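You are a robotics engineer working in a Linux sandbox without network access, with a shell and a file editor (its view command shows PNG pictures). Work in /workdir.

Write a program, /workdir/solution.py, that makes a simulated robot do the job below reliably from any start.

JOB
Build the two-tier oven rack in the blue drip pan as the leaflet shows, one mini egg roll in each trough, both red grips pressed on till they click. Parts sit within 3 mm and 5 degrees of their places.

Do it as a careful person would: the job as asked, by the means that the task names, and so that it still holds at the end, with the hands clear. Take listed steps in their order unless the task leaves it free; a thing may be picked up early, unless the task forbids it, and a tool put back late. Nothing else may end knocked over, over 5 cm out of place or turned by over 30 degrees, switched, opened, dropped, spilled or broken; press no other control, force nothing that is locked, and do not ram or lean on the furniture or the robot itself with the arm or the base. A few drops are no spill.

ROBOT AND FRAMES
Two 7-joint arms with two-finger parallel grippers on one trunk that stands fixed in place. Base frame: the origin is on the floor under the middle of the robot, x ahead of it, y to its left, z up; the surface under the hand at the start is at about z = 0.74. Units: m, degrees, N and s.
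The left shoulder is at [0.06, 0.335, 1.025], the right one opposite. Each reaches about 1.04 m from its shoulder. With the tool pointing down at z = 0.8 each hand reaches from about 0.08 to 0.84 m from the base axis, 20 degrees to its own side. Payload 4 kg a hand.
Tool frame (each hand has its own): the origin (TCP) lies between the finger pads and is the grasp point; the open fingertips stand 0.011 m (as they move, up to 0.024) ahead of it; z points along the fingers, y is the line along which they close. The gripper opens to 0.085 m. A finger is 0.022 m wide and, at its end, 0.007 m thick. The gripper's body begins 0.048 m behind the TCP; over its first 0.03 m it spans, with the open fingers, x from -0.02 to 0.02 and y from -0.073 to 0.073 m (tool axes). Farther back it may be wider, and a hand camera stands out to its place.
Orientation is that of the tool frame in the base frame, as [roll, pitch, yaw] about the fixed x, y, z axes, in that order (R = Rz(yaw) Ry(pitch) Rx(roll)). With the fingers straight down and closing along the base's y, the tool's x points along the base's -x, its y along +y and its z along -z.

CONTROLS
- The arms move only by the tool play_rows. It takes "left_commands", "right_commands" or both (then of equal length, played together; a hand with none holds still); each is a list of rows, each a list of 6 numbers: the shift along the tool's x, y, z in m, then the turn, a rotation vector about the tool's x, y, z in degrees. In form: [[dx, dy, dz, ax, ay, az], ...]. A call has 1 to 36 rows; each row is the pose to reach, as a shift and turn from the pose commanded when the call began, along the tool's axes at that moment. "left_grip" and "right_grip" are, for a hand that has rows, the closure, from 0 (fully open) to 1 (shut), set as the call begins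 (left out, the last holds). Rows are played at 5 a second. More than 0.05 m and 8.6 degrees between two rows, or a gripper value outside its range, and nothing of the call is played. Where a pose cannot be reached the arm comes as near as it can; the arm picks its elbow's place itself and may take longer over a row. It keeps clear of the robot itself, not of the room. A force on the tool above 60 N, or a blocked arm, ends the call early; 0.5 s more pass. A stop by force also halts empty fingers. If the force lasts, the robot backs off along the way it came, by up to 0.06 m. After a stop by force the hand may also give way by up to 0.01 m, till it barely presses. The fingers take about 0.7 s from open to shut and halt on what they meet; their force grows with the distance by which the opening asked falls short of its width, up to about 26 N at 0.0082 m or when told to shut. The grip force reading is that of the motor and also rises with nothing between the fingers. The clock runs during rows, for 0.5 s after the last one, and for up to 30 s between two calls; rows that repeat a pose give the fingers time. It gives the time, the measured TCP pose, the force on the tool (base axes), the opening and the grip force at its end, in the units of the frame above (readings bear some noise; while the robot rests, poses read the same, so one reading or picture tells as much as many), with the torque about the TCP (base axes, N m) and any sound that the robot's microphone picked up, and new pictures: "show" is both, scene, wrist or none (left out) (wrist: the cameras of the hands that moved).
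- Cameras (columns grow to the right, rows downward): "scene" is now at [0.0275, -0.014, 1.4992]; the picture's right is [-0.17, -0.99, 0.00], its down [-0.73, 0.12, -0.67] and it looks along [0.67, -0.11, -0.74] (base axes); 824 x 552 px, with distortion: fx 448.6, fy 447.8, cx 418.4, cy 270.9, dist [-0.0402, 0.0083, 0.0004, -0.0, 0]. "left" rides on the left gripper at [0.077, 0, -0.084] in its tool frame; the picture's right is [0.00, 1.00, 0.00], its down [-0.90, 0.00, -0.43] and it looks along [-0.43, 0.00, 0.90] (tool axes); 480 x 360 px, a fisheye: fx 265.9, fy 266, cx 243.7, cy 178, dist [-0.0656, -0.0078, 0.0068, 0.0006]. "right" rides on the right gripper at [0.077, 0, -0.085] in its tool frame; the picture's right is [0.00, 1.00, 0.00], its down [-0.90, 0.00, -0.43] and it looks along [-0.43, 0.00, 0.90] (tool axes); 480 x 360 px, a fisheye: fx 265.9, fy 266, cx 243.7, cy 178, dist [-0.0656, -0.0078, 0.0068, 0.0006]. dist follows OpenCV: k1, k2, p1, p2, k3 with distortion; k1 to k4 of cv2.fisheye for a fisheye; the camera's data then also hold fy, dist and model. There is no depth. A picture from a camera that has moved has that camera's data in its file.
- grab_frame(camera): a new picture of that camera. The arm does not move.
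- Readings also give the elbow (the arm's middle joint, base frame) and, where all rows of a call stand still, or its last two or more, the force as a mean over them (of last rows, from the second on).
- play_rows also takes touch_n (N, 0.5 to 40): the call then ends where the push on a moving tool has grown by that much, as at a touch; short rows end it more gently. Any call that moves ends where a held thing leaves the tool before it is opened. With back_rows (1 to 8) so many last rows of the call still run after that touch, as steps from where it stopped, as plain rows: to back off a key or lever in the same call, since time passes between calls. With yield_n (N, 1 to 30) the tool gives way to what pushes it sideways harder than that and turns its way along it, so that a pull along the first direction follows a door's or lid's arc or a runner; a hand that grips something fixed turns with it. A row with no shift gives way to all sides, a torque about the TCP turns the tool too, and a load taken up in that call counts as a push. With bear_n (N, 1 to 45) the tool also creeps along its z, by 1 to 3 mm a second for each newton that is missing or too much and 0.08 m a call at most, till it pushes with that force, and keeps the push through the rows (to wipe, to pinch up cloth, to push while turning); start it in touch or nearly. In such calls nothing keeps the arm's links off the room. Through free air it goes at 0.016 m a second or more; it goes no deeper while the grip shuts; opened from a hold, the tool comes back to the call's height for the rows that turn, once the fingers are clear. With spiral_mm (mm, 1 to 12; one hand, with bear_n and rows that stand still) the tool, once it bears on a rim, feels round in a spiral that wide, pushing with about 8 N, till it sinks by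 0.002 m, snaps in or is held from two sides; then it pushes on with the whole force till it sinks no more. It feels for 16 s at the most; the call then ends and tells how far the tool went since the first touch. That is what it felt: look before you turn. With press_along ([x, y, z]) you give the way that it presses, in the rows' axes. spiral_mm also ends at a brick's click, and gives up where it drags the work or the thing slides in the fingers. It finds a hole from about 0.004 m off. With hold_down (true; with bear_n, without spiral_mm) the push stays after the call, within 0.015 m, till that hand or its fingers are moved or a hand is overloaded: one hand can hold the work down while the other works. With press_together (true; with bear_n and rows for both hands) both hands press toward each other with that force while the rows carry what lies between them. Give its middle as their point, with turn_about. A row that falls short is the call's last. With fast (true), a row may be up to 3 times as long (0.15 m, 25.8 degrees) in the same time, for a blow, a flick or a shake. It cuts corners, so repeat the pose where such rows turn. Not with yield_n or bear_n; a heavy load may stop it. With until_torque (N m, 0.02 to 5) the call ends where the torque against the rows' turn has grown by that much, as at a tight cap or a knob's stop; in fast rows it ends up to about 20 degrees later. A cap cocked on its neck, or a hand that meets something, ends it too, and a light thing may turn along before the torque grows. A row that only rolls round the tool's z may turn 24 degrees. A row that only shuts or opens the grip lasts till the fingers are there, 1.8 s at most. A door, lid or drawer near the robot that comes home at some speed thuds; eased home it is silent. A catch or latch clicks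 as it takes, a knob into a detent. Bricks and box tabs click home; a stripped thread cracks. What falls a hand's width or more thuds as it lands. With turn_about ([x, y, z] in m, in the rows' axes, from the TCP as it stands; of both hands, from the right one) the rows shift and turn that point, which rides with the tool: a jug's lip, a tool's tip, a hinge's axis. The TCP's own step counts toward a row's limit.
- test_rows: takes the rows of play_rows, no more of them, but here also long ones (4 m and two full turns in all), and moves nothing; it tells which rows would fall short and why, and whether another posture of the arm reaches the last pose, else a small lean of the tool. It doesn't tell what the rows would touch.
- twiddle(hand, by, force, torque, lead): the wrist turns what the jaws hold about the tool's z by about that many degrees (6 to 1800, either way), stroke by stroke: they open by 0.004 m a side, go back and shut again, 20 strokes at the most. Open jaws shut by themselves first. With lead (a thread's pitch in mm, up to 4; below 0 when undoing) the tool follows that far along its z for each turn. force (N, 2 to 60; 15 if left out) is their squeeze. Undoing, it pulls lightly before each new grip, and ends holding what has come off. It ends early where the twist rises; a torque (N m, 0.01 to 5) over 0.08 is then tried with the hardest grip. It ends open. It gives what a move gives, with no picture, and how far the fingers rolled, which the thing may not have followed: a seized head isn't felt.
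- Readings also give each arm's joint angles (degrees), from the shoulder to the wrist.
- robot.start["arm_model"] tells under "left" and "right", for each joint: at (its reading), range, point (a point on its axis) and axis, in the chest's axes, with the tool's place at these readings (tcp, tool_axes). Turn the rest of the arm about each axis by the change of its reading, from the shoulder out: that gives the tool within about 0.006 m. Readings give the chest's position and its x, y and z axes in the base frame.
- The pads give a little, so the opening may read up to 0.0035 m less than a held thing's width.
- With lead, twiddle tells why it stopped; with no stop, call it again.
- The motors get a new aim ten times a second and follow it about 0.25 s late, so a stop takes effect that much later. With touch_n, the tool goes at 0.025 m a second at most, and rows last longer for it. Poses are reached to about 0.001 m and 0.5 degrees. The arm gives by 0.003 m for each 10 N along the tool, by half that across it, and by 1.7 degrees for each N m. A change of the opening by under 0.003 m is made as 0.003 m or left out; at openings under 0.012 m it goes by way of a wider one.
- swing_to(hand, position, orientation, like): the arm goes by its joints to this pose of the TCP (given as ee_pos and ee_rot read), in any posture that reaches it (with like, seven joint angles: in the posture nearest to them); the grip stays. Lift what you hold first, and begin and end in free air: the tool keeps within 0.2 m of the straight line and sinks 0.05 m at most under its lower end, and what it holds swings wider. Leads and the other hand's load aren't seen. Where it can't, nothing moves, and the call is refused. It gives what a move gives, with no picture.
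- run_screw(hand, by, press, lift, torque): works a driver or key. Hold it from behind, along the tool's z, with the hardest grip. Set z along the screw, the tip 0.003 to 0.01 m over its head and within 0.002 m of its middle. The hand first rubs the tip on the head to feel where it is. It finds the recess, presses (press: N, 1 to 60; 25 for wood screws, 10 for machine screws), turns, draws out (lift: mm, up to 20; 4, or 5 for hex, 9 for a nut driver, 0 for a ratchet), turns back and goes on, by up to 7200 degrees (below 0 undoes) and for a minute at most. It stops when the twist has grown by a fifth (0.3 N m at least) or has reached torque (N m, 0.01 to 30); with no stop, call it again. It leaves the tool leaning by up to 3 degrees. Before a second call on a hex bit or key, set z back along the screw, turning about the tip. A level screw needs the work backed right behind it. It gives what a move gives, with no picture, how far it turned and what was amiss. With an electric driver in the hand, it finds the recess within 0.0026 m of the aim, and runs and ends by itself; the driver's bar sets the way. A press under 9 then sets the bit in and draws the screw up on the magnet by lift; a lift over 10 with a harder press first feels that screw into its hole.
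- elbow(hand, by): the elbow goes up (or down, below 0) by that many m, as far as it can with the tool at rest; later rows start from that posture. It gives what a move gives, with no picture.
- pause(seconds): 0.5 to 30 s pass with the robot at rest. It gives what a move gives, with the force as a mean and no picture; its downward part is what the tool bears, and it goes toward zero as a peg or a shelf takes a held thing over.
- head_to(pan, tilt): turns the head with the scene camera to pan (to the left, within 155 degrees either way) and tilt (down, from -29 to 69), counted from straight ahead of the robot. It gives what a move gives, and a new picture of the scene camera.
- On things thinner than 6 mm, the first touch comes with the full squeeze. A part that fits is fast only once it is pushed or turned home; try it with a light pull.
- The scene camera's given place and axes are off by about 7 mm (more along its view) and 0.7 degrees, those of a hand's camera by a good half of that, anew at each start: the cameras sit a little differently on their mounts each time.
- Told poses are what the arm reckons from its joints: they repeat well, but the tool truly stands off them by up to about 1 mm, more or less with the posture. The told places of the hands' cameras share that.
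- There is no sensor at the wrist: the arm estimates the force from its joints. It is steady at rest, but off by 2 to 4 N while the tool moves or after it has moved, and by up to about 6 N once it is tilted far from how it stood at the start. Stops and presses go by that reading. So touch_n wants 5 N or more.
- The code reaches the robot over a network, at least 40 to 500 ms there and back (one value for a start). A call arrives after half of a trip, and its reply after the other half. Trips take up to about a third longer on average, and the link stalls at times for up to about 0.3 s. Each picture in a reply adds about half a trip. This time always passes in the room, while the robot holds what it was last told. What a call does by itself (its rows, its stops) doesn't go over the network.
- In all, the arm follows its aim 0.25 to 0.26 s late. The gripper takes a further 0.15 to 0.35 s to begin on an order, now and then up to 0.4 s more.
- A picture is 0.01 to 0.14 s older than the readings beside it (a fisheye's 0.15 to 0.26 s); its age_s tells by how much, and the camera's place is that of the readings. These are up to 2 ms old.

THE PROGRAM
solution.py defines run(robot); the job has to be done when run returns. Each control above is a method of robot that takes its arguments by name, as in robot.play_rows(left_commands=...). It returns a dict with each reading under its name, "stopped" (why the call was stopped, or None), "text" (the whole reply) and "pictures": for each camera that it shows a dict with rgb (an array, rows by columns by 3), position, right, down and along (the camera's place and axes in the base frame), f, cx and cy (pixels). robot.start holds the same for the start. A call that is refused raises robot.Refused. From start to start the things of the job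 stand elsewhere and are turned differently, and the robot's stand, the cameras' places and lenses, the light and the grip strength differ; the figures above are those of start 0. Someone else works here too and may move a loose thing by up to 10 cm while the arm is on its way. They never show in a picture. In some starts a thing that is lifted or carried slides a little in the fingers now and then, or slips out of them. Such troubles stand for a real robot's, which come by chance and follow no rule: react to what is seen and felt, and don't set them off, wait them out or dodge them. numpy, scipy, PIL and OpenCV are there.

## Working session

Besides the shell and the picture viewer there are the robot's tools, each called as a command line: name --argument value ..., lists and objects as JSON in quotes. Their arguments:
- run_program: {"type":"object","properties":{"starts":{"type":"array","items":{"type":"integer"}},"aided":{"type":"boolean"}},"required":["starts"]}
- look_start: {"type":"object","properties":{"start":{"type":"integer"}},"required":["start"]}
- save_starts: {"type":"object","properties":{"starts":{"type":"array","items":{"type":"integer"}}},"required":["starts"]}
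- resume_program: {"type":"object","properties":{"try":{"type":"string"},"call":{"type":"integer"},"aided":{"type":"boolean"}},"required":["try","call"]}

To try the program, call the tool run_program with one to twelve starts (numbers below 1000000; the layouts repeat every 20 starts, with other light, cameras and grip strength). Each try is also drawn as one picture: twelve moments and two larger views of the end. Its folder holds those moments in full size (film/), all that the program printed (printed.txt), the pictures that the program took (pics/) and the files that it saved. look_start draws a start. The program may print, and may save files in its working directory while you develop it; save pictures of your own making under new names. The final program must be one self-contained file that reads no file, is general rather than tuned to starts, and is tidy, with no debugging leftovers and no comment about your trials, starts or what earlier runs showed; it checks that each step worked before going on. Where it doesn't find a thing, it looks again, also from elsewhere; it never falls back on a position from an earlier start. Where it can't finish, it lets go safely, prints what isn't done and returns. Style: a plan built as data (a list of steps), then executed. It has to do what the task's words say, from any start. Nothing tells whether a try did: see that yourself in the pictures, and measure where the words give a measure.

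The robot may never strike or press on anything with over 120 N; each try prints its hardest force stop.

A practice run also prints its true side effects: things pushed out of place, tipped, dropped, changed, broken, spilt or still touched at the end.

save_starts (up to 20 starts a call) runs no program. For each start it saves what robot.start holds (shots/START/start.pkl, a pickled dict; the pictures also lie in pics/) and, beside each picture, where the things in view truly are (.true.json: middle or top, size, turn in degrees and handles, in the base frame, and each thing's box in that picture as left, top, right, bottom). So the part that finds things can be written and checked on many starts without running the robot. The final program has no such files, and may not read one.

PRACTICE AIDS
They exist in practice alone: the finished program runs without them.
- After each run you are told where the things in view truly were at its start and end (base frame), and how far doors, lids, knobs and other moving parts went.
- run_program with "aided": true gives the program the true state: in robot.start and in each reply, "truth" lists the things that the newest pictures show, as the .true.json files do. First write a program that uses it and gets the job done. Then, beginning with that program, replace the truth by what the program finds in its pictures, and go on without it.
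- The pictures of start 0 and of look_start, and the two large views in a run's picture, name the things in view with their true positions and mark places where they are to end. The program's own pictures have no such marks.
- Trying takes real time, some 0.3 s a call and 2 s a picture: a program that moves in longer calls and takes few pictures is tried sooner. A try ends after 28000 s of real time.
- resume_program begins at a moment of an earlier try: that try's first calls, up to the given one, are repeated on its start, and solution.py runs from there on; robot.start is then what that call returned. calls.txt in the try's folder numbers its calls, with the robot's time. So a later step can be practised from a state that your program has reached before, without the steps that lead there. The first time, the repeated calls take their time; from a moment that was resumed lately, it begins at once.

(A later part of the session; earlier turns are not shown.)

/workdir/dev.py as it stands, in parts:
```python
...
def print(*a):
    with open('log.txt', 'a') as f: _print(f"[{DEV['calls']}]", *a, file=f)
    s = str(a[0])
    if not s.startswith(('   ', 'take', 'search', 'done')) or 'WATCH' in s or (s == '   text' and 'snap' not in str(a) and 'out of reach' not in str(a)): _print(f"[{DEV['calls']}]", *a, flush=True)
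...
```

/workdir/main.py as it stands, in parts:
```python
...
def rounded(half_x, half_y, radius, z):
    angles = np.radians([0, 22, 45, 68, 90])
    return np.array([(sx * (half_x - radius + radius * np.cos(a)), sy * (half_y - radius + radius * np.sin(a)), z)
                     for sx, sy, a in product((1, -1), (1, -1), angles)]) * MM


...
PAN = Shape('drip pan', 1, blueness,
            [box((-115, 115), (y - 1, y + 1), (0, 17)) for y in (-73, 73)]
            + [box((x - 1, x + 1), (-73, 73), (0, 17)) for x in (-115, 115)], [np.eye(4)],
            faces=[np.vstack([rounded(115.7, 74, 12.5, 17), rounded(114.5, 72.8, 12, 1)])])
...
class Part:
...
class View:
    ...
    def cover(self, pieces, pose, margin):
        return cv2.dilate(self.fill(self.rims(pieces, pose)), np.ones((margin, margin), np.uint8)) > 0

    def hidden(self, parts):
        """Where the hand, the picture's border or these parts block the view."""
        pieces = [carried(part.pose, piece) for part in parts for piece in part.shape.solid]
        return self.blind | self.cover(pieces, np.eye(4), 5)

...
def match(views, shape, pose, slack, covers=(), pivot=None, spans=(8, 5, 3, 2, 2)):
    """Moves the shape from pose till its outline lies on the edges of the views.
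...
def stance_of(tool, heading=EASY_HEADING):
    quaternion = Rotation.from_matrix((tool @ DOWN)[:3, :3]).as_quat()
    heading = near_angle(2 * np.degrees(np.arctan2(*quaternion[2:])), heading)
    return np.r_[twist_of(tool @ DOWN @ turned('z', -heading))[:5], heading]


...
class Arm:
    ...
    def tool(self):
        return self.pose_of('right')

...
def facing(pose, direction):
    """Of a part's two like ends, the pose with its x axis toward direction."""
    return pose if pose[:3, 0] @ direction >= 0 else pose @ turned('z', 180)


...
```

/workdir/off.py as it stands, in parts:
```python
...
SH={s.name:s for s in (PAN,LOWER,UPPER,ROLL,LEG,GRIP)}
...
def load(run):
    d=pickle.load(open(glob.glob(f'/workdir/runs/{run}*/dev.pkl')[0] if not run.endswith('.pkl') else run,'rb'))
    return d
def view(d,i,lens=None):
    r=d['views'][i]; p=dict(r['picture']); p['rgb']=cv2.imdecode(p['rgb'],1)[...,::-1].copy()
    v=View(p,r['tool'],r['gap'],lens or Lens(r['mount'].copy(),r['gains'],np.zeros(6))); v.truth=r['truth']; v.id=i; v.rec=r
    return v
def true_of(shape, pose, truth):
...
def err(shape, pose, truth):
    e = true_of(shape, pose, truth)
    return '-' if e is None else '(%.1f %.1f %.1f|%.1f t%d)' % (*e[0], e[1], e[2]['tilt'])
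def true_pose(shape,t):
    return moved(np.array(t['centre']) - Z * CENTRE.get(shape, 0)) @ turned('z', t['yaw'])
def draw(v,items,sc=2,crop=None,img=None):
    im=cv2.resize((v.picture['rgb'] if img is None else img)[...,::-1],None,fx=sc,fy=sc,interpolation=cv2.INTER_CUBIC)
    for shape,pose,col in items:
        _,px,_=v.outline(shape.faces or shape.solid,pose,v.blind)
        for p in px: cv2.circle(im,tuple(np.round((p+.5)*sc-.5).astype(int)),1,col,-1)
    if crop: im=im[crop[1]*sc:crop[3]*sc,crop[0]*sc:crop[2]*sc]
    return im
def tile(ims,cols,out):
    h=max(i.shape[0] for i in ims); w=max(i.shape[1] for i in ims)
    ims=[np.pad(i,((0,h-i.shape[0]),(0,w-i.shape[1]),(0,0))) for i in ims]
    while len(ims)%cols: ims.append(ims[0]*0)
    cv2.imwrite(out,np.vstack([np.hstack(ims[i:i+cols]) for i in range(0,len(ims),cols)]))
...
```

```bash
cd /workdir; cat dev.py; cat main.py mk.sh mki.sh inj.py off.py L.sh py.sh ed.py; ls runs | tail -8; df -h /workdir | tail -1
```

```text
# ================================================================ DEV HARNESS
import pickle, time, os
np.set_printoptions(suppress=True, linewidth=200, precision=2)
NAMES = {PAN: 'blue drip pan', LOWER: 'black lower rack', UPPER: 'silver upper rack', LOWER_ON_BLUE: 'black lower rack', ROLL: 'mini egg roll', LEG: 'rack leg', LEG_LYING: 'rack leg', GRIP: 'red grip'}
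CENTRE = {PAN: .009, LOWER: .023, LOWER_ON_BLUE: .023, UPPER: .022}
DEV = dict(log=[], n=0, calls=0, truth=[], cases=[], views={}, bench=None, t0=time.process_time())
_print = print
def print(*a):
    with open('log.txt', 'a') as f: _print(f"[{DEV['calls']}]", *a, file=f)
    s = str(a[0])
    if not s.startswith(('   ', 'take', 'search', 'done')) or 'WATCH' in s or (s == '   text' and 'snap' not in str(a) and 'out of reach' not in str(a)): _print(f"[{DEV['calls']}]", *a, flush=True)
def true_of(shape, pose, truth):
    c = carried(pose, np.array([0, 0, CENTRE.get(shape, 0)]))
    L = [t for t in truth if t['name'] == NAMES[shape]]
    if not L: return None
    t = min(L, key=lambda t: norm(t['centre'] - c)); d = (c - t['centre']) * 1e3
    if shape is GRIP and norm(d) > 25: return None
    ax = pose[:3, 1 if shape is GRIP else 0]; yaw = np.degrees(np.arctan2(ax[1], ax[0]))
    if shape is GRIP and t['tilt'] > 45: yaw += 90
    return d, (0 if shape is LEG else near_angle(2 * (yaw - t['yaw']), 0) / 2), t
def err(shape, pose, truth):
    e = true_of(shape, pose, truth)
    return '-' if e is None else '(%.1f %.1f %.1f|%.1f t%d)' % (*e[0], e[1], e[2]['tilt'])
_play = Arm.play
def play(self, rows, side='right', **o):
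    DEV['calls'] += 1
    try: return _play(self, rows, side, **o)
    finally:
        r = self.reading; x = [l[:170] for l in r['text'].split('\n') if not l.startswith(('left_', 'right_', 'chest', 'head pan', 'clock', 'right joints', 'left joints')) and 'as much as was asked' not in l and 'picture' not in l and 'stops so far' not in l]
        if x: print('   text', x)
        j = r['right_joint angles']; DEV['j6'], was = j[5], DEV.get('j6', 90)
        if j[5] < 5 <= was: print('FLIP', stance_of(self.tool), j)
        DEV.setdefault('log', []).append((DEV['calls'], o, len(rows), {k: v for k, v in r.items() if k.startswith('right') or k in ('stopped', 'clock')}))
Arm.play = play
def watch(r):
    T = r.get('truth', []); b = DEV['bench']; old = DEV['truth']
    for t in T:
        L = [o for o in old if o['name'] == t['name']]
        if L and min(norm(np.array(o['centre']) - t['centre']) for o in L) > .008 and not (b.held and NAMES[b.held.shape] == t['name']) and not any(norm(carried(p.pose, np.array([0, 0, CENTRE.get(p.shape, 0)])) - t['centre']) < .005 for p in b.parts) and DEV['calls'] > 40: print('   WATCH', t['name'], t['centre'], t['yaw'], t['tilt'])
    DEV['truth'] = old + T
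TAG = {}
_look = Arm.look
def look(self):
    v = _look(self); watch(self.reading); v.truth = self.reading.get('truth', []); v.id = DEV['calls']; b = DEV['bench']; TAG[id(v.picture)] = (v.truth, v.id)
    DEV['views'][v.id] = dict(picture={**v.picture, 'rgb': cv2.imencode('.png', v.picture['rgb'][..., ::-1])[1]}, tool=v.tool, gap=v.gap, truth=v.truth,
        parts=[(p.shape.name, p.pose.copy(), bool(p.base), p is b.held) for p in b.parts], in_hand=b.in_hand, mount=self.lens.mount.copy(), gains=self.lens.gains)
    e = b.held and true_of(b.held.shape, v.tool @ b.in_hand, v.truth)
    if e and (norm(e[0]) > 3 or 3 < abs(e[1]) < 85 or (e[2]['tilt'] > 3 and b.held.shape in (LOWER, UPPER, LEG))): print('SLID', b.held.shape.name, err(b.held.shape, v.tool @ b.in_hand, v.truth), 'in tool', v.tool[:3, :3].T @ e[0])
    if b.held and v.truth: print('   load', b.held.shape.name, err(b.held.shape, v.tool @ b.in_hand, v.truth), 'gap %.1f F %.1f' % (self.gap * 1e3, self.squeeze))
    return v
Arm.look = look
_match = match
def match(views, shape, pose, slack, covers=(), pivot=None, **k):
    m = _match(views, shape, pose, slack, covers, pivot, **k)
    for v in views: v.truth, v.id = TAG[id(v.picture)]
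    truth = [t for v in views for t in v.truth]
    DEV['cases'].append(dict(views=[v.id for v in views], shape=shape.name, pose=pose.copy(), slack=slack, covers=[(p.shape.name, p.pose.copy()) for p in covers], pivot=pivot, k=k, out=(m.pose.copy(), m.share, m.witnesses), gains=views[0].lens.gains, mount=views[0].lens.mount.copy(), lslack=views[0].lens.slack))
    if len(views) == 1 or 'spans' in k:
        print('   fit', shape.name, 'held' if pivot is not None else '', '%.2f/%d' % (m.share, m.witnesses), 'moved %.1f %.1f' % tuple(np.array(apart(pose, m.pose)) * (1e3, 1)), err(shape, m.pose, truth), *([twist_of(m.lens_offset) * [1e3, 1e3, 1e3, 1, 1, 1], 'table %.4f' % m.pose[2, 3]] if 'spans' in k else []))
    e = true_of(shape, m.pose, truth)
    if CHEAT and len(views) == 1 and e is not None and (not convincing(m) or norm(e[0]) > 5):
        e0 = true_of(shape, pose, truth)
        if e0 is not None and norm(e0[0]) < 4:
            print('   CHEAT', shape.name); m.pose = pose; m.share, m.witnesses = 1, 99
    return m
_search = Bench.search
def search(self, shape, views):
    new = _search(self, shape, views); truth = views[-1].truth + [t for v in views for t in v.truth]; parts = self.loose(shape)
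    es = [true_of(shape, p.pose, truth) for p in parts]
    print('search', shape.name, len(parts), 'missing %d' % self.missing(shape), *[err(shape, p.pose, truth) if e else p.place * 1e3 for p, e in zip(parts, es) if e is None or norm(e[0]) > 3], 'cpu %.0f' % (time.process_time() - DEV['t0'])); return new
Bench.search = search
_take = Builder.take
def take(self, part, move, base=None):
    if move.hold: print('take', part.shape.name, 'cost %.1f' % move.cost, stance_of(part.pose @ move.grasp), '->', stance_of(move.goal @ move.grasp))
    _take(self, part, move, base); print('   took gap %.1f F %.1f' % (self.arm.gap * 1e3, self.arm.squeeze), self.arm.reading['right_joint angles'])
Builder.take = take
_lower = Builder.lower
def lower(self, goal, entry, force):
    r = _lower(self, goal, entry, force); print('   lowered short %.1f' % (r * 1e3), self.arm.reading['right_ft_force'], self.arm.reading['right_joint angles']); return r
Builder.lower = lower
_centre = Builder.centre
def centre(self, part, rack):
    z = self.arm.tool[2, 3]; n = DEV['calls']; f = self.arm.reading['right_ft_force']; _centre(self, part, rack); T = {t['name']: t for t in DEV['truth']}; a, b = T[NAMES[rack.shape]], T[NAMES[PAN]]
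    print('   centred', part.shape.name, 'calls', DEV['calls'] - n, 'lift %.1f' % ((self.arm.tool[2, 3] - z) * 1e3), 'true', (np.array(a['centre']) - b['centre'])[:2] * 1e3, near_angle(2 * (a['yaw'] - b['yaw']), 0) / 2, 'F', f, self.arm.reading['right_ft_force'])
Builder.centre = centre
_unmoved = Builder.unmoved
def unmoved(self, part):
    r = _unmoved(self, part); print('   unmoved', r); return r
Builder.unmoved = unmoved
_swing = Arm.swing
def swing(self, *a):
    DEV['calls'] += 1; _swing(self, *a); print('   swung', self.reading['right_joint angles'])
Arm.swing = swing
_init = Bench.__init__
def init(self, robot):
    _init(self, robot); DEV['bench'] = self
Bench.__init__ = init
_run = run
CHEAT = False
def verdict():
    T = DEV['bench'].arm.robot.head_to(pan=-12, tilt=48)['truth']
    def frame(shape, ref=None):
        t = next(t for t in T if t['name'] == NAMES[shape]); p = moved(np.array(t['centre']) - Z * CENTRE[shape]) @ turned('z', t['yaw'])
        return p if ref is None else facing(p, ref[:3, 0])
    P = frame(PAN); F = {PAN: P, LOWER: frame(LOWER, P), UPPER: frame(UPPER, P)}; up = {PAN: 0, LOWER: 4, UPPER: 76}; out = {}
    for s in PLAN:
        if s.shape is None: continue
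        for k, goal in enumerate((F[s.base] @ s.local, raised(P, up[s.base] * MM) @ s.local)):
            goal = goal @ turned('z', FITS[s.shape].yaws[0]) @ turned('z', 90 * (s.shape is GRIP)); e = true_of(s.shape, goal, T)
            if e is None and s.shape is GRIP: continue
            o = out.setdefault(s.shape.name, [0, 0, 0]); o[k] = max(o[k], norm(e[0]) if e else 99); o[2] = max(o[2], abs(e[1]) if e else 99)
    print('VERDICT', 'ok' if max(max(o[:2]) for o in out.values()) < 3 else 'CHECK', *['%s %.1f/%.1f/%d' % (k, *o) for k, o in out.items()])
def run(robot):
    try: _run(robot)
    finally:
        try: verdict()
        except Exception as e: print('no verdict', repr(e))
        pickle.dump({k: DEV[k] for k in ('cases', 'views', 'log')}, open('dev.pkl', 'wb'))
        print('cpu %.0f' % (time.process_time() - DEV['t0']), 'views', len(DEV['views']))
"""Builds the two-tier egg roll rack in its drip pan with the right arm and that hand's camera.

Parts are found by matching their outlines to the camera's pictures. Every step of PLAN looks at its
part, chooses a grasp that suits both ends of the move, seats the part by touch and looks at the result.
"""
from collections import Counter
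from contextlib import suppress
from dataclasses import dataclass, replace
from functools import cache
from itertools import product, takewhile
from operator import itemgetter

import cv2
import numpy as np
from numpy.linalg import inv, norm
from scipy.linalg import block_diag
from scipy.spatial.transform import Rotation

MM = 1e-3
TABLE = 0.74
X, Y, Z = np.eye(3)


class Trouble(Exception):
    """Something did not go as planned; the step starts over from a fresh look."""


# ---------------------------------------------------------------- poses (4 x 4 matrices)

def moved(offset):
    pose = np.eye(4)
    pose[:3, 3] = offset
    return pose


def turned(axes, degrees):
    pose = np.eye(4)
    pose[:3, :3] = Rotation.from_euler(axes, degrees, degrees=True).as_matrix()
    return pose


def nudged(twist):
    """The pose of a shift in m followed by a rotation vector in degrees."""
    pose = moved(twist[:3])
    pose[:3, :3] = Rotation.from_rotvec(twist[3:6], degrees=True).as_matrix()
    return pose


def twist_of(pose):
    return np.r_[pose[:3, 3], Rotation.from_matrix(pose[:3, :3]).as_rotvec(degrees=True)]


def carried(pose, points):
    return points @ pose[:3, :3].T + pose[:3, 3]


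def raised(pose, height):
    return moved(height * Z) @ pose


def backed(tool, distance):
    return tool @ moved(-distance * Z)


def apart(a, b):
    """Distance in m and angle in degrees between two poses."""
    twist = twist_of(inv(a) @ b)
    return norm(twist[:3]), norm(twist[3:])


def close(a, b, distance, angle):
    return all(np.less(apart(a, b), (distance, angle)))


def near_angle(angle, middle):
    return (angle - middle + 180) % 360 - 180 + middle


def beyond(value, low, high, scale):
    """A cost that is zero between low and high and reaches one at scale outside them."""
    return (np.maximum(0, np.maximum(low - value, value - high)) / scale) ** 2


# ---------------------------------------------------------------- shapes (convex pieces, given in mm)

def box(xs, ys, zs):
    return np.array(list(product(xs, ys, zs))) * MM


def rings(x, y, *levels):
    """Upright circles about (x, y), one for each (z, radius)."""
    angles = np.radians(np.arange(0, 360, 18))
    return np.array([(x + r * np.cos(a), y + r * np.sin(a), z) for z, r in levels for a in angles]) * MM


def rounded(half_x, half_y, radius, z):
    angles = np.radians([0, 22, 45, 68, 90])
    return np.array([(sx * (half_x - radius + radius * np.cos(a)), sy * (half_y - radius + radius * np.sin(a)), z)
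                     for sx, sy, a in product((1, -1), (1, -1), angles)]) * MM


def wire(corners, radius):
    """One piece for each straight stretch of a bent wire."""
    corners = np.array(corners, float)
    pieces = []
    for start, end in zip(corners, corners[1:]):
        section = Rotation.align_vectors([end - start], [Z])[0].apply(rings(0, 0, (0, radius))[::2])
        pieces.append(np.vstack([section + start * MM, section + end * MM]))
    return pieces


SOCKETS = [(100, 58), (-100, 58), (-100, -58), (100, -58)]


def rack_bars(levels, inner=0):
    sides = [box((-100, 100), (y - 1.6, y + 1.6), levels) for y in (-58, 58)]
    return sides + [box((x - 1.6, x + 1.6), (np.sign(y) * inner, y), levels) for x, y in SOCKETS]


def rack_wires(radius, low, high):
    xs = [-100, *range(-88, 89, 22), 100]
    return [piece for y in (-25, 25)
            for piece in wire([(x, y, low if x % 44 == 22 else high) for x in xs], radius)]


def rack_body():
    sockets = [rings(x, y, (0, 8.7), (25.5, 8.7)) for x, y in SOCKETS]
    return sockets + rack_bars((15, 23.3)) + rack_wires(1.6, 6.5, 22)


def rack_handles():
    loop = [(-15.6, 23), (-15.6, 40.6), (-12.6, 43.6), (12.6, 43.6), (15.6, 40.6), (15.6, 23)]
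    return [piece for x in (-100, 100) for piece in wire([(x, y, z) for y, z in loop], 1.6)]


def socket_rims():
    return [np.array([(x + r * np.cos(a), y + r * np.sin(a), 25.3) for r in (4.4, 8.7)
                      for a in np.radians(start + np.array([0, 20, 40]))]) * MM
            for x, y in SOCKETS for start in range(0, 360, 40)]


def rack_tabs(levels):
    return [box((x - 1.6, x + 1.6), (-12, 12), levels) for x in (-100, 100)]


def fingertip(gap):
    """How far the fingertips stand ahead of the TCP at this opening."""
    return 0.011 + 0.935 * (np.sqrt(0.05715 ** 2 - (gap / 2 - 0.0049) ** 2) - 0.04304)


def finger_pieces(gap):
    half, tip = gap / 2 / MM, fingertip(gap) / MM
    links = [[(11, 0, 7.5, tip), (11, 0, 7.5, tip - 38)],
             [(7, 6, 10, tip - 9), (7, 6, 14, tip - 42)],
             [(16, 1, 14, tip - 41), (20, 7 - half, 24 - half, -92)],
             [(14, 12, 31, tip - 45), (14, 12, 33, tip - 56), (14, 30 - half, 70 - half, -78)]]
    return [np.vstack([box((-x, x), (side * (half + inner), side * (half + outer)), (z,))
                       for x, inner, outer, z in link]) for side in (1, -1) for link in links]


PALM = box((-28, 28), (-40, 40), (-64, -90))
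BODY = np.vstack([PALM, rings(0, 0, *[(z, 46) for z in (-100, -130, -180, -240, -310)])[::2],
                  box((66, 88), (-13, 0, 13), (-80, -90)), box((76, 99), (-13, 0, 13), (-101, -112)),
                  box((65, 88), (-46, -23, 0, 23, 46), (-138, -178))])

# Each shade is high on its part and low on whatever the part may lie on.
WOOD = np.array([190.0, 148.0, 99.0])


def blueness(r, g, b):
    return b - r


def blackness(r, g, b):
    return np.minimum(np.minimum(r, g), b) - 1.5 * np.maximum(np.maximum(r, g), b)


def paleness(r, g, b):
    return -abs(r - b)


def greyness(r, g, b):
    return 2 * (b - 0.52 * r)


def redness(r, g, b):
    return r + b - 2 * g


def creaminess(r, g, b):
    return 3 * np.minimum(g - 0.78 * r, g - b)


@dataclass(frozen=True)
class Hold:
    """One way to take a part: the jaws close along axis, their tips depth past point."""
    axis: tuple
    width: float
    opening: float
    depth: float
    point: tuple = (0, 0, 0)


def round_about(axis, first, angles):
    return [tuple(turned(axis, angle)[:3, :3] @ first) for angle in angles]


@dataclass(frozen=True, eq=False)
class Shape:
    name: str
< truncated lines 332-1355 >
...ew = self.look()
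            if not all(self.seen(frame, [view], lying(0.003, 2)) for frame in (pan, rack)):
                return
            back = raised(facing(pan.pose, rack.pose[:3, 0]), rack.place[2] - TABLE) @ inv(rack.pose)
            if norm(carried(back, points) - points, axis=1).max() < 0.0009:
                return
            self.arm.glide(back @ self.arm.aim)
            self.shift(rack, back @ rack.pose)

    def set_down(self, goal):
        part = self.held
        self.travel(raised(self.tool_for(goal), 0.03))
        (self.lay if part.shape is ROLL else self.rest)(goal, 0.005)
        self.let_go(self.move.hold.opening, part.shape.standoff)
        part.pose = goal

    def stage_poses(self, rest):
        """Poses on the stretch of table that the two racks have left free."""
        spots = np.linspace(*self.vacated, 9)[1::2]
        return [moved([*spot, TABLE]) @ turned('z', yaw) @ rest for spot, yaw in product(spots, range(0, 360, 30))]

    def find_slot(self, grip):
        """Looks at one of the two faces where the grip's slot may be, and turns its pose to suit."""
        def wish(heading, lean, sight):
            return beyond(abs(sight @ grip.pose[:3, 2]), 0.62, 1, 0.05) + ((heading - self.arm.stance[5]) / 200) ** 2

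        view = self.look_as(wish, grip.place, 0.17)
        self.relocate(grip, view, lying(0.006, 5))
        if (view.camera[:3, 3] - grip.place) @ grip.pose[:3, 2] > 0:
            grip.pose = grip.pose @ turned('y', 180)
        face = box(range(-2, 3), (-16, -15, 15, 16, *range(-9, 10, 3)), (-14,)).reshape(5, -1, 3)
        red = sample(view.picture['rgb'][..., 0].astype(np.float32),
                     view.pixels(carried(inv(view.camera) @ grip.pose, face)))
        if (red[:, 4:].mean(axis=1) / red[:, :4].min(axis=1)).min() > 0.8:
            grip.pose = grip.pose @ turned('y', 180)

    def stand_up(self, grip):
        """Turns the grip over, a quarter turn at a time, till it stands on its slot."""
        for _ in range(6):
            self.find_slot(grip)
            if grip.pose[2, 2] > 0.9:
                return
            flat = abs(grip.pose[2, 2]) < 0.7 and abs(grip.pose[2, 0]) > 0.7
            rests = [GRIP.rests[1]] if flat else [GRIP.rests[0], GRIP.rests[0] @ turned('z', 180)]
            goals = [pose for rest in rests for pose in self.stage_poses(rest)]
            move = self.best_move(grip, grip.pose, goals, GRIP.holds[1:] if flat else GRIP.holds)
            if move.cost > 5.5 and flat:
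                as_it_lies = GRIP.rests[0] @ turned('z', 180 * (grip.pose[2, 0] > 0))
                ready = min(self.stage_poses(as_it_lies), key=lambda pose: self.best_move(
                    grip, pose, [move.goal] if move.hold else goals, GRIP.holds[1:]).cost)
                if not close(ready, grip.pose, 0.02, 20):
                    move = self.best_move(grip, grip.pose, [ready], GRIP.holds)
            self.take(grip, move)
            self.set_down(move.goal)
        raise Trouble('the red grip does not come to stand on its slot')

    def fetch(self, step):
        """Takes up a part for this step, first of all one that lies in the way, in the grasp that suits its place."""
        shape, base = step.shape, self.one(step.base)
        if self.loose(shape) and min(part.snags for part in self.loose(shape)) > 1:
            self.lose(self.loose(shape)[0])
        if self.missing(shape):
            self.find(shape)
        part = max(self.loose(shape), key=lambda part: (
            2 * (norm(part.place - base.place) < 0.12) - part.snags, norm(part.place - SHOULDER)))
        part.snags += 1
        if shape is GRIP:
            self.stand_up(part)
        goals = [base.pose @ step.local @ turned('z', yaw) for yaw in FITS[shape].yaws]
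        poses = [part.pose, part.pose @ turned('x', 180)] if part.looks is LEG_LYING else [part.pose]
        moves = [self.best_move(part, pose, goals, shape.holds[:1] if shape is GRIP else shape.holds) for pose in poses]
        part.pose, move = min(zip(poses, moves), key=lambda option: option[1].cost)
        self.take(part, move, base)

    def prepare(self, _):
        """Finds the parts and learns the camera."""
        self.arm.park_left(np.array([0.35, 0.5]))
        self.arm.go_home()
        self.parts, self.fixtures = [], [TRUNK]
        self.survey([PAN, LOWER])
        pan = self.one(PAN)
        self.middle = pan.place.copy()
        self.fixtures.append(Part(LEAFLET, moved(self.middle + 0.11 * X) @ turned('y', 25)))
        self.calibrate()
        self.relocate(pan, self.look_at(pan.place, 0.24, -90), lying(0.01, 5))
        self.survey([UPPER, ROLL, GRIP, LEG])
        self.fixtures += [Part(SUPPORTS[part.shape], part.pose) for part in self.parts if part.shape in SUPPORTS]
        self.vacated = [self.one(rack).place[:2] for rack in (LOWER, UPPER)]
        self.as_laid_out = False

    def build(self, step):
        """Takes one part to its place and makes sure that it sits there."""
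        shape, base = step.shape, self.one(step.base)
        if self.held:
            self.check_hold(self.look())
            if self.local is None:
                self.set_down(self.move.goal)
        if not self.held:
            self.fetch(step)
        part = self.held
        self.seat(base, self.local)
        self.held, part.pose = None, base.pose @ self.local
        if shape in (LOWER, LEG, UPPER):
            with suppress(Trouble):
                self.centre(part, part if shape in FRAMES else base)
        self.let_go(self.move.hold.width + 0.007, shape.standoff)
        part.pose = base.pose @ self.local
        if shape is not GRIP:    # a grip has told by its click
            self.check(part, base)
        if shape in FRAMES:
            part.pose = facing(part.pose, base.pose[:3, 0])
        part.base = base
        return part

    def check(self, part, base):
        view = self.look()
        self.relocate(self.one(PAN) if part.shape in FRAMES else base, view, lying(0.002, 1))
        self.relocate(part, view, lying(0.003, 3))
        if not in_place(part, base.pose @ self.local, strictly=part.shape in (LOWER, ROLL) and part.snags < 2):
            off = norm((inv(base.pose) @ part.pose - self.local)[:3, 3])
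            raise Trouble(f'the {part.shape.name} sits {off / MM:.1f} mm off its place, or askew')

    def inspect(self, step):
        """Looks a tier over; a roll or leg that no view shows in its place has its step done again."""
        base = self.one(step.base)
        doubts = {done: part for done, part in self.done.items()
                  if done.base is step.base and done.shape in (ROLL, LEG)}
        for heading in (-90, -170, -250):
            view = self.look_at(base.place + 0.02 * Z, 0.2, heading, 5)
            self.relocate(base, view, lying(0.002, 1))
            for done, part in list(doubts.items()):
                part.pose = goal = base.pose @ done.local @ turned('z', FITS[part.shape].yaws[0])
                if self.seen(part, [view], lying(0.003, 3)) and in_place(part, goal):
                    del doubts[done]
            if not doubts:
                return
        for done, part in doubts.items():
            del self.done[done]
            self.lose(part)
        raise Trouble('out of place: ' + '; '.join(done.words for done in doubts))


# ---------------------------------------------------------------- the job

PLAN = [
    Step('find the parts', 'prepare'),
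    Step('lower rack into the pan', 'build', LOWER, PAN, (0, 0, 4)),
    *[Step(f'egg roll into the lower trough at {x} mm', 'build', ROLL, LOWER, (x, 0, 25)) for x in (-66, -22, 22, 66)],
    *[Step(f'leg into the socket at {x}, {y} mm', 'build', LEG, LOWER, (x, y, 49)) for x, y in SOCKETS],
    Step('check the lower tier', 'inspect', base=LOWER),
    Step('upper rack on to the legs', 'build', UPPER, LOWER, (0, 0, 72)),
    *[Step(f'red grip on to the tab at {x} mm', 'build', GRIP, UPPER, (x, 0, 42)) for x in (-100, 100)],
    *[Step(f'egg roll into the upper trough at {x} mm', 'build', ROLL, UPPER, (x, 0, 25)) for x in (-66, 66, -22, 22)],
    Step('check the upper tier', 'inspect', base=UPPER),
]
TRIES = 8


def run(robot):
    builder, failures = Builder(robot), Counter()
    while (pending := [step for step in PLAN if step not in builder.done]) and failures[pending[0]] < TRIES:
        step = pending[0]
        try:
            builder.done[step] = getattr(builder, step.action)(step)
            print('done:', step.words)
        except Trouble as trouble:
            failures[step] += 1
            print(f'{step.words}: {trouble}')
    with suppress(Trouble):
        if builder.held:
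            builder.set_down(builder.origin)
    with suppress(Trouble):
        builder.travel(tool_at((0.42, -0.4, 1.0, 0, 0, -150)))
    if pending:
        print('not done:', '; '.join(step.words for step in pending))
#!/bin/sh
# mk.sh dev|final
cd /workdir; cat src/a_*.py src/b_*.py src/c_*.py src/d_*.py src/e_*.py src/f_*.py > main.py
if [ "$1" = final ]; then cp main.py solution.py; else cat main.py dev.py > solution.py; fi
python -c "import solution"
#!/bin/sh
# mki.sh seed "faults dict"
cd /workdir; ./mk.sh dev; (cat main.py dev.py; echo "SEED = $1"; echo "FAULTS = $2"; sed 's/^RNG = .*/RNG = random.Random()/' inj.py) > solution.py; python -c "import solution"


# ================================================================ FAULT INJECTION
import random
RNG = random.Random(int(SEED))
_seat = Builder.seat
COUNT = Counter()
def seat(self, base, local):
    shape = self.held.shape; COUNT[shape] += 1; arm = self.arm
    kind = FAULTS.get((shape.name, COUNT[shape]))
    if kind == 'slide':
        tw = np.array([RNG.uniform(-6, 6) * MM, 0, RNG.uniform(-4, 4) * MM, 0, RNG.uniform(-10, 10), 0]); p = moved(.016 * Z)
        self.in_hand = p @ nudged(tw) @ inv(p) @ self.in_hand; print('INJECT slide', shape.name, tw * [1e3, 1e3, 1e3, 1, 1, 1])
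    elif kind is not None:
        frac = RNG.uniform(*kind); _follow = Arm.follow
        def follow(arm, corners, stride=.04, **o):
            Arm.follow = _follow
            S = stances_between([arm.stance, *corners], stride); k = max(1, int(frac * len(S)))
            rows = [twist_of(inv(arm.aim) @ tool_at(s)) for s in S[:k]]
            for j in range(0, k, 12):
                arm.play([twist_of(inv(arm.aim) @ tool_at(s)) for s in S[j:min(j + 12, k)]])
            gap = arm.gap; kick = nudged([RNG.uniform(-.006, .006), 0, 0, RNG.uniform(-3, 3), RNG.uniform(-6, 6), RNG.uniform(-3, 3)])
            arm.play([twist_of(kick)]); arm.open_to(gap + .012); arm.play(np.zeros((4, 6)))
            if shape is not ROLL and frac < .97: arm.open_to(0)
            print('INJECT drop', shape.name, '%.2f' % frac, (arm.tool @ self.in_hand)[:3, 3] * 1e3, 'from base', ((arm.tool @ self.in_hand)[:3, 3] - base.place) * 1e3)
            raise Trouble('injected drop')
        Arm.follow = follow
    return _seat(self, base, local)
Builder.seat = seat
"""offline helpers on dev.pkl files"""
import sys, pickle, glob, time
sys.path.insert(0,'/workdir')
from main import *
import main
np.set_printoptions(suppress=True, linewidth=200, precision=2)
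SH={s.name:s for s in (PAN,LOWER,UPPER,ROLL,LEG,GRIP)}
NAMES = {PAN: 'blue drip pan', LOWER: 'black lower rack', UPPER: 'silver upper rack', LOWER_ON_BLUE: 'black lower rack', ROLL: 'mini egg roll', LEG: 'rack leg', LEG_LYING: 'rack leg', GRIP: 'red grip'}
CENTRE = {PAN: .009, LOWER: .023, LOWER_ON_BLUE: .023, UPPER: .022}
def load(run):
    d=pickle.load(open(glob.glob(f'/workdir/runs/{run}*/dev.pkl')[0] if not run.endswith('.pkl') else run,'rb'))
    return d
def view(d,i,lens=None):
    r=d['views'][i]; p=dict(r['picture']); p['rgb']=cv2.imdecode(p['rgb'],1)[...,::-1].copy()
    v=View(p,r['tool'],r['gap'],lens or Lens(r['mount'].copy(),r['gains'],np.zeros(6))); v.truth=r['truth']; v.id=i; v.rec=r
    return v
def true_of(shape, pose, truth):
    c = carried(pose, np.array([0, 0, CENTRE.get(shape, 0)]))
    L = [t for t in truth if t['name'] == NAMES[shape]]
    if not L: return None
    t = min(L, key=lambda t: norm(t['centre'] - c)); d = (c - t['centre']) * 1e3
    if shape is GRIP and norm(d) > 25: return None
    ax = pose[:3, 1 if shape is GRIP else 0]; yaw = np.degrees(np.arctan2(ax[1], ax[0]))
    if shape is GRIP and t['tilt'] > 45: yaw += 90
    return d, (0 if shape is LEG else near_angle(2 * (yaw - t['yaw']), 0) / 2), t
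def err(shape, pose, truth):
    e = true_of(shape, pose, truth)
    return '-' if e is None else '(%.1f %.1f %.1f|%.1f t%d)' % (*e[0], e[1], e[2]['tilt'])
def true_pose(shape,t):
    return moved(np.array(t['centre']) - Z * CENTRE.get(shape, 0)) @ turned('z', t['yaw'])
def draw(v,items,sc=2,crop=None,img=None):
    im=cv2.resize((v.picture['rgb'] if img is None else img)[...,::-1],None,fx=sc,fy=sc,interpolation=cv2.INTER_CUBIC)
    for shape,pose,col in items:
        _,px,_=v.outline(shape.faces or shape.solid,pose,v.blind)
        for p in px: cv2.circle(im,tuple(np.round((p+.5)*sc-.5).astype(int)),1,col,-1)
    if crop: im=im[crop[1]*sc:crop[3]*sc,crop[0]*sc:crop[2]*sc]
    return im
def tile(ims,cols,out):
    h=max(i.shape[0] for i in ims); w=max(i.shape[1] for i in ims)
    ims=[np.pad(i,((0,h-i.shape[0]),(0,w-i.shape[1]),(0,0))) for i in ims]
    while len(ims)%cols: ims.append(ims[0]*0)
    cv2.imwrite(out,np.vstack([np.hstack(ims[i:i+cols]) for i in range(0,len(ims),cols)]))
def survey_set(run, n=10):
    d=load(run); ids=list(d['views'])[:n]
    lens=Lens(d['views'][ids[0]]['mount'].copy()); vs=[view(d,i,lens) for i in ids]
    lens.gains=wood_gains(vs[:4]); truth=list({(t['name'],tuple(t['centre'])):t for v in vs for t in v.truth}.values())
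    p=true_pose(LOWER,[t for t in truth if t['name']==NAMES[LOWER]][0])
    m=match(vs,LOWER,p,np.array([.01,.01,0,0,0,5]),spans=(14,10,8,6,4,3,2,2))
    lens.mount=lens.mount@m.lens_offset; lens.slack=np.zeros(6)
    return vs,truth
def showlog(d,a,b):
    for n,o,k,r in d['log']:
        if a<=n<=b:
            T=moved(r['right_ee_pos'])@turned('xyz',r['right_ee_rot']); s=stance_of(T)
            print(n,'t%.1f'%r['clock'],k,{x:(round(y,3) if isinstance(y,float) else y) for x,y in o.items() if x!='press_along'},np.round(s[:3]*1e3,1),np.round(s[3:],1),'F',r['right_ft_force'],'gap %.1f %.1f'%(r['right_finger_gap']*1e3,r['right_gripper_force']),(r['stopped'] or '')[:40])
L () 
{ 
    awk -v a=$2 -v b=$3 '{n=substr($1,2,length($1)-2)+0} n>=a&&n<=b' runs/$1/log.txt | cut -c1-${4:-170}
}
#!/bin/sh
cd /workdir; PYTHONPATH=/workdir:$PYTHONPATH exec python "$@"
def sub(f,a,b,n=1):
    f={'a':'src/a_geometry.py','b':'src/b_shapes.py','c':'src/c_vision.py','d':'src/d_arm.py','e':'src/e_bench.py','f':'src/f_job.py'}.get(f,f)
    s=open(f).read(); assert a in s,(f,a); assert n==0 or s.count(a)==1,(f,a,s.count(a)); open(f,'w').write(s.replace(a,b))
038_start19
038_start20
038_start21
038_start22
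038_start23
038_start24
038_start25
038_start26
/dev/vda        252G  5.0G   77G   7% /
```

```bash
cd /workdir; cp -r src src_c7; cat tmp/pan.py; cat tmp/pan_var.py 2>/dev/null; cat tmp/axial.py
```

```text
from off import *
def ring(out,inn,z):
    def loop(hx,hy,r):
        a=np.radians([0,22,45,68,90]); P=[]
        for k,(sx,sy) in enumerate([(1,1),(-1,1),(-1,-1),(1,-1)]):
            P+=[(sx*(hx-r)+r*np.cos(t+k*np.pi/2),sy*(hy-r)+r*np.sin(t+k*np.pi/2),z) for t in a]
        return np.array(P)*MM
    A,B=loop(115.7+out,74+out,12.5+out),loop(115.7-inn,74-inn,12.5-inn)
    return [np.array([A[i-1],A[i],B[i-1],B[i]]) for i in range(len(A))]
VAR={'cur':PAN,'top':replace(PAN,faces=[rounded(115.7,74,12.5,17)]),
     'ring':replace(PAN,faces=ring(0,2.5,17)),'ringc':replace(PAN,faces=ring(0,2.5,17),contrast=1.0),
     'ring18':replace(PAN,faces=ring(0,2.5,17.7))}
exec(open('tmp/pan_var.py').read()) if glob.glob('tmp/pan_var.py') else None
res={k:[] for k in VAR}; ids=[]
for r in sorted(glob.glob('/workdir/runs/038_*'))[:7]+sorted(glob.glob('/workdir/runs/037_*')):
    d=load(r+'/dev.pkl'); C=d['cases']; n=0
    for k,c in enumerate(C):
        if c['shape']=='drip pan' and len(c['views'])==1:
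            n+=1; V=d['views'][c['views'][0]]; e0=true_of(PAN,c['out'][0],V['truth'])
            if e0 is None or (n%4 and norm(e0[0])<2): continue
            v=view(d,c['views'][0]); cov=[Part(SH[a],p) for a,p in c['covers']]
            for nm,p,b,h in V['parts']:
                if h: v.blind|=v.cover(SH[nm].solid,v.tool@V['in_hand'],5)
            P=facing(true_pose(PAN,e0[2]),c['pose'][:3,0])@nudged([*np.random.RandomState(k).uniform(-1,1,2)*MM,0,0,0,0]); ids.append((r[-11:],c['views'][0]))
            for name,S in VAR.items():
                m=match([v],S,P,c['slack'],cov); e=true_of(PAN,m.pose,V['truth']); res[name].append((*e[0][:2],e[1],m.share))
grp=np.array([i[0] for i in ids])
for k,v in res.items():
    A=np.array(v); B=A.copy()
    for g in set(grp): B[grp==g,:3]-=np.median(A[grp==g,:3],0)
    E=norm(B[:,:2],axis=1); print(k,len(A),'dev from run median: 50/90/97/max',np.percentile(E,(50,90,97,100)),'abs',np.percentile(norm(A[:,:2],axis=1),(50,97,100)),'yaw',np.percentile(abs(B[:,2]),(90,100)),'share',np.percentile(A[:,3],(0,5,50)),[ids[i] for i in np.argsort(-E)[:2]])
from off import *
import collections
res=collections.defaultdict(list)
SP={'std':(8,5,3,2,2),'wide':(16,12,8,5,3,2,2)}
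for r in ['038_start20','038_start22','038_start25','037_start8']:
    d=load(r); n=0
    for c in d['cases']:
        if c['shape']=='egg roll' and len(c['views'])==1 and c['pivot'] is None and c['out'][1]>.6 and c['slack'][0]>.0025:
            n+=1
            if n%2: continue
            v=view(d,c['views'][0]); cov=[Part(SH[a],p) for a,p in c['covers']]; P=c['out'][0]
            kind='pick' if c['slack'][0]>.005 else 'check'
            res[kind,'share',0].append(c['out'][1])
            for s in (-20,-10,-5,5,10,20):
                for name,sp in SP.items():
                    m=match([v],ROLL,P@moved(s*MM*X),c['slack'],cov,spans=sp); e=norm(m.pose[:3,3]-P[:3,3])*1e3
                    res[kind,name,abs(s)].append((e,m.share))
for k,v in sorted(res.items()):
    A=np.array(v)
    if k[1]=='share': print(k,np.percentile(A,(0,5,50))); continue
    bad=A[A[:,0]>1.2]; print(k,len(A),'not converged',len(bad),'shares',np.percentile(bad[:,1],(0,50,100)) if len(bad) else '')
```

```bash
cd /workdir; cat > tmp/pan_var.py <<'E'
VAR={'top':replace(PAN,faces=[rounded(115.7,74,12.5,17)]),'top18':replace(PAN,faces=[rounded(115.7,74,12.5,18)]),'top16':replace(PAN,faces=[rounded(115.7,74,12.5,16)])}
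E
sed -i 's/np.argsort(-E)\[:2\]/np.argsort(-E)[:6]/' tmp/pan.py; time ./py.sh tmp/pan.py
```

```text
top 163 dev from run median: 50/90/97/max [0.48 1.72 2.51 4.68] abs [0.79 2.76 4.99] yaw [0.49 1.54] share [0.69 0.85 1.  ] [('038_start20', 171), ('038_start19', 176), ('037_start16', 225), ('038_start21', 152), ('038_start25', 246), ('/037_start8', 161)]
top18 163 dev from run median: 50/90/97/max [0.6  2.4  3.98 5.54] abs [0.92 3.85 5.69] yaw [0.57 1.55] share [0.7  0.84 0.99] [('038_start20', 171), ('037_start16', 60), ('038_start24', 57), ('038_start19', 176), ('038_start20', 57), ('037_start16', 225)]
top16 163 dev from run median: 50/90/97/max [0.54 1.5  2.29 3.64] abs [0.83 2.58 4.5 ] yaw [0.48 1.49] share [0.69 0.86 1.  ] [('038_start19', 176), ('038_start20', 171), ('037_start16', 225), ('/037_start8', 161), ('038_start21', 152), ('038_start25', 246)]
real	0m16.246s
user	0m16.182s
sys	0m0.165s
```

```bash
cd /workdir; cat > tmp/pv.py <<'E'
from off import *
S=replace(PAN,faces=[rounded(115.7,74,12.5,16.5)])
ims=[]
for r,i in [('038_start20',171),('038_start19',176),('037_start16',225),('038_start21',152)]:
    d=load(r); c=[c for c in d['cases'] if c['shape']=='drip pan' and c['views']==[i]][0]
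    v=view(d,i); V=v.rec; t=true_of(PAN,c['out'][0],V['truth'])[2]; P=facing(true_pose(PAN,t),c['pose'][:3,0])
    for nm,p,b,h in V['parts']:
        if h: v.blind|=v.cover(SH[nm].solid,v.tool@V['in_hand'],5)
    cov=[Part(SH[a],p) for a,p in c['covers']]
    m=match([v],S,P,c['slack'],cov); print(r,i,err(PAN,m.pose,V['truth']),m.share,c['slack'],stance_of(v.tool))
    v.blind=v.hidden(cov)
    ims.append(draw(v,[(S,P,(0,255,0)),(S,m.pose,(0,0,255))],sc=2))
tile(ims,2,'tmp/pv.png')
E
./py.sh tmp/pv.py
```

```text
038_start20 171 (-1.6 4.1 0.0|-0.4 t0) 0.7987421383647799 [0. 0. 0. 0. 0. 2.] [  0.55  -0.06   0.81   0.1    0.02 -77.2 ]
038_start19 176 (-2.0 4.3 0.0|0.1 t0) 0.8301886792452831 [0. 0. 0. 0. 0. 2.] [  0.59  -0.08   0.81  -0.03   0.22 -55.6 ]
037_start16 225 (-0.4 -2.9 0.0|-0.5 t0) 0.9285714285714286 [0. 0. 0. 0. 0. 1.] [   0.43   -0.33    0.87    0.09   -0.11 -274.3 ]
038_start21 152 (1.8 1.5 0.0|-1.3 t0) 0.6861313868613139 [0. 0. 0. 0. 0. 2.] [   0.7    -0.09    0.81    1.7    -4.81 -160.5 ]
```

View /workdir/tmp/pv.png

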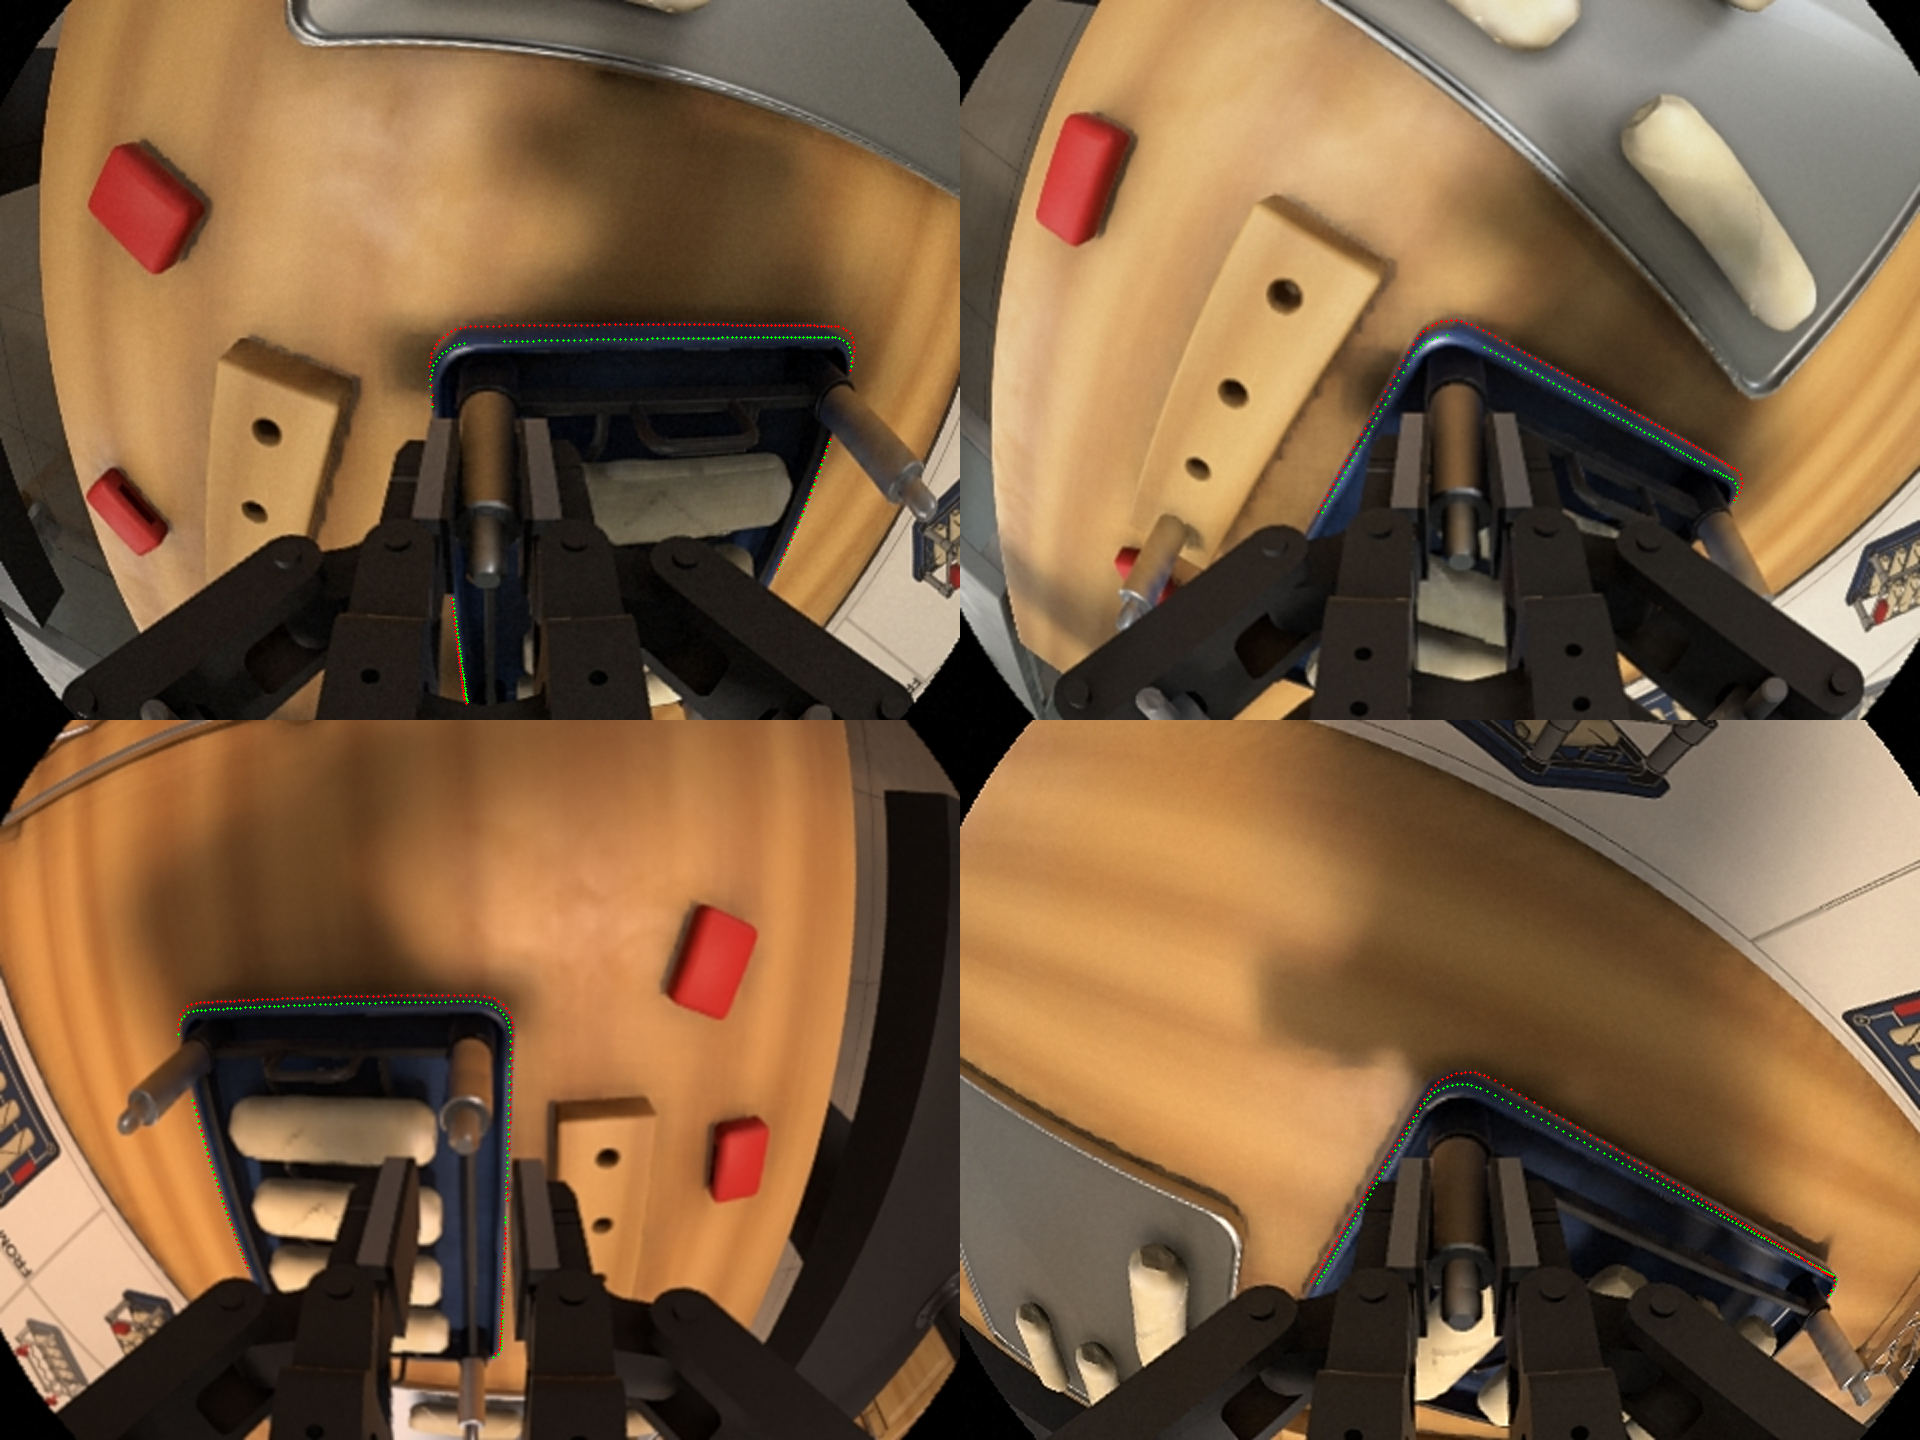

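```bash
cd /workdir; cat > tmp/pan_var.py <<'E'
VAR={f'z{z} d{d}':replace(PAN,faces=[np.vstack([rounded(115.7,74,12.5,17),rounded(115.7-d,74-d,12.5,z)])]) for z,d in [(13,0),(11,0),(9,0),(9,1),(6,1),(6,2),(1,2.5),(1,4)]}
E
sed -i 's/np.argsort(-E)\[:6\]/np.argsort(-E)[:2]/' tmp/pan.py; time ./py.sh tmp/pan.py | cut -c1-230
```

```text
z13 d0 163 dev from run median: 50/90/97/max [0.58 1.26 1.83 3.15] abs [0.91 2.53 3.58] yaw [0.54 1.5 ] share [0.68 0.84 1.  ] [('038_start20', 171), ('038_start19', 176)]
z11 d0 163 dev from run median: 50/90/97/max [0.66 1.61 1.96 2.46] abs [0.94 2.74 3.33] yaw [0.62 1.41] share [0.61 0.83 1.  ] [('037_start19', 247), ('038_start21', 131)]
z9 d0 163 dev from run median: 50/90/97/max [0.75 1.97 2.44 3.34] abs [0.96 3.14 4.01] yaw [0.64 1.5 ] share [0.63 0.81 1.  ] [('038_start21', 131), ('038_start21', 135)]
z9 d1 163 dev from run median: 50/90/97/max [0.54 1.38 1.88 2.6 ] abs [0.91 2.73 3.43] yaw [0.67 1.5 ] share [0.6  0.82 1.  ] [('038_start19', 176), ('038_start20', 171)]
z6 d1 163 dev from run median: 50/90/97/max [0.69 1.91 2.38 3.47] abs [0.93 2.96 4.11] yaw [0.74 1.71] share [0.72 0.79 1.  ] [('038_start21', 131), ('038_start21', 135)]
z6 d2 163 dev from run median: 50/90/97/max [0.51 1.5  2.01 2.79] abs [0.91 2.7  3.53] yaw [0.71 1.59] share [0.65 0.83 1.  ] [('038_start19', 176), ('038_start21', 131)]
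z1 d2.5 163 dev from run median: 50/90/97/max [0.68 1.88 2.4  4.04] abs [0.93 2.92 4.61] yaw [0.75 1.71] share [0.69 0.78 1.  ] [('038_start21', 131), ('038_start21', 135)]
z1 d4 163 dev from run median: 50/90/97/max [0.52 1.5  2.32 3.09] abs [0.87 2.55 3.86] yaw [0.68 1.62] share [0.63 0.85 1.  ] [('038_start19', 176), ('037_start16', 225)]
real	0m35.856s
user	0m35.826s
sys	0m0.183s
```

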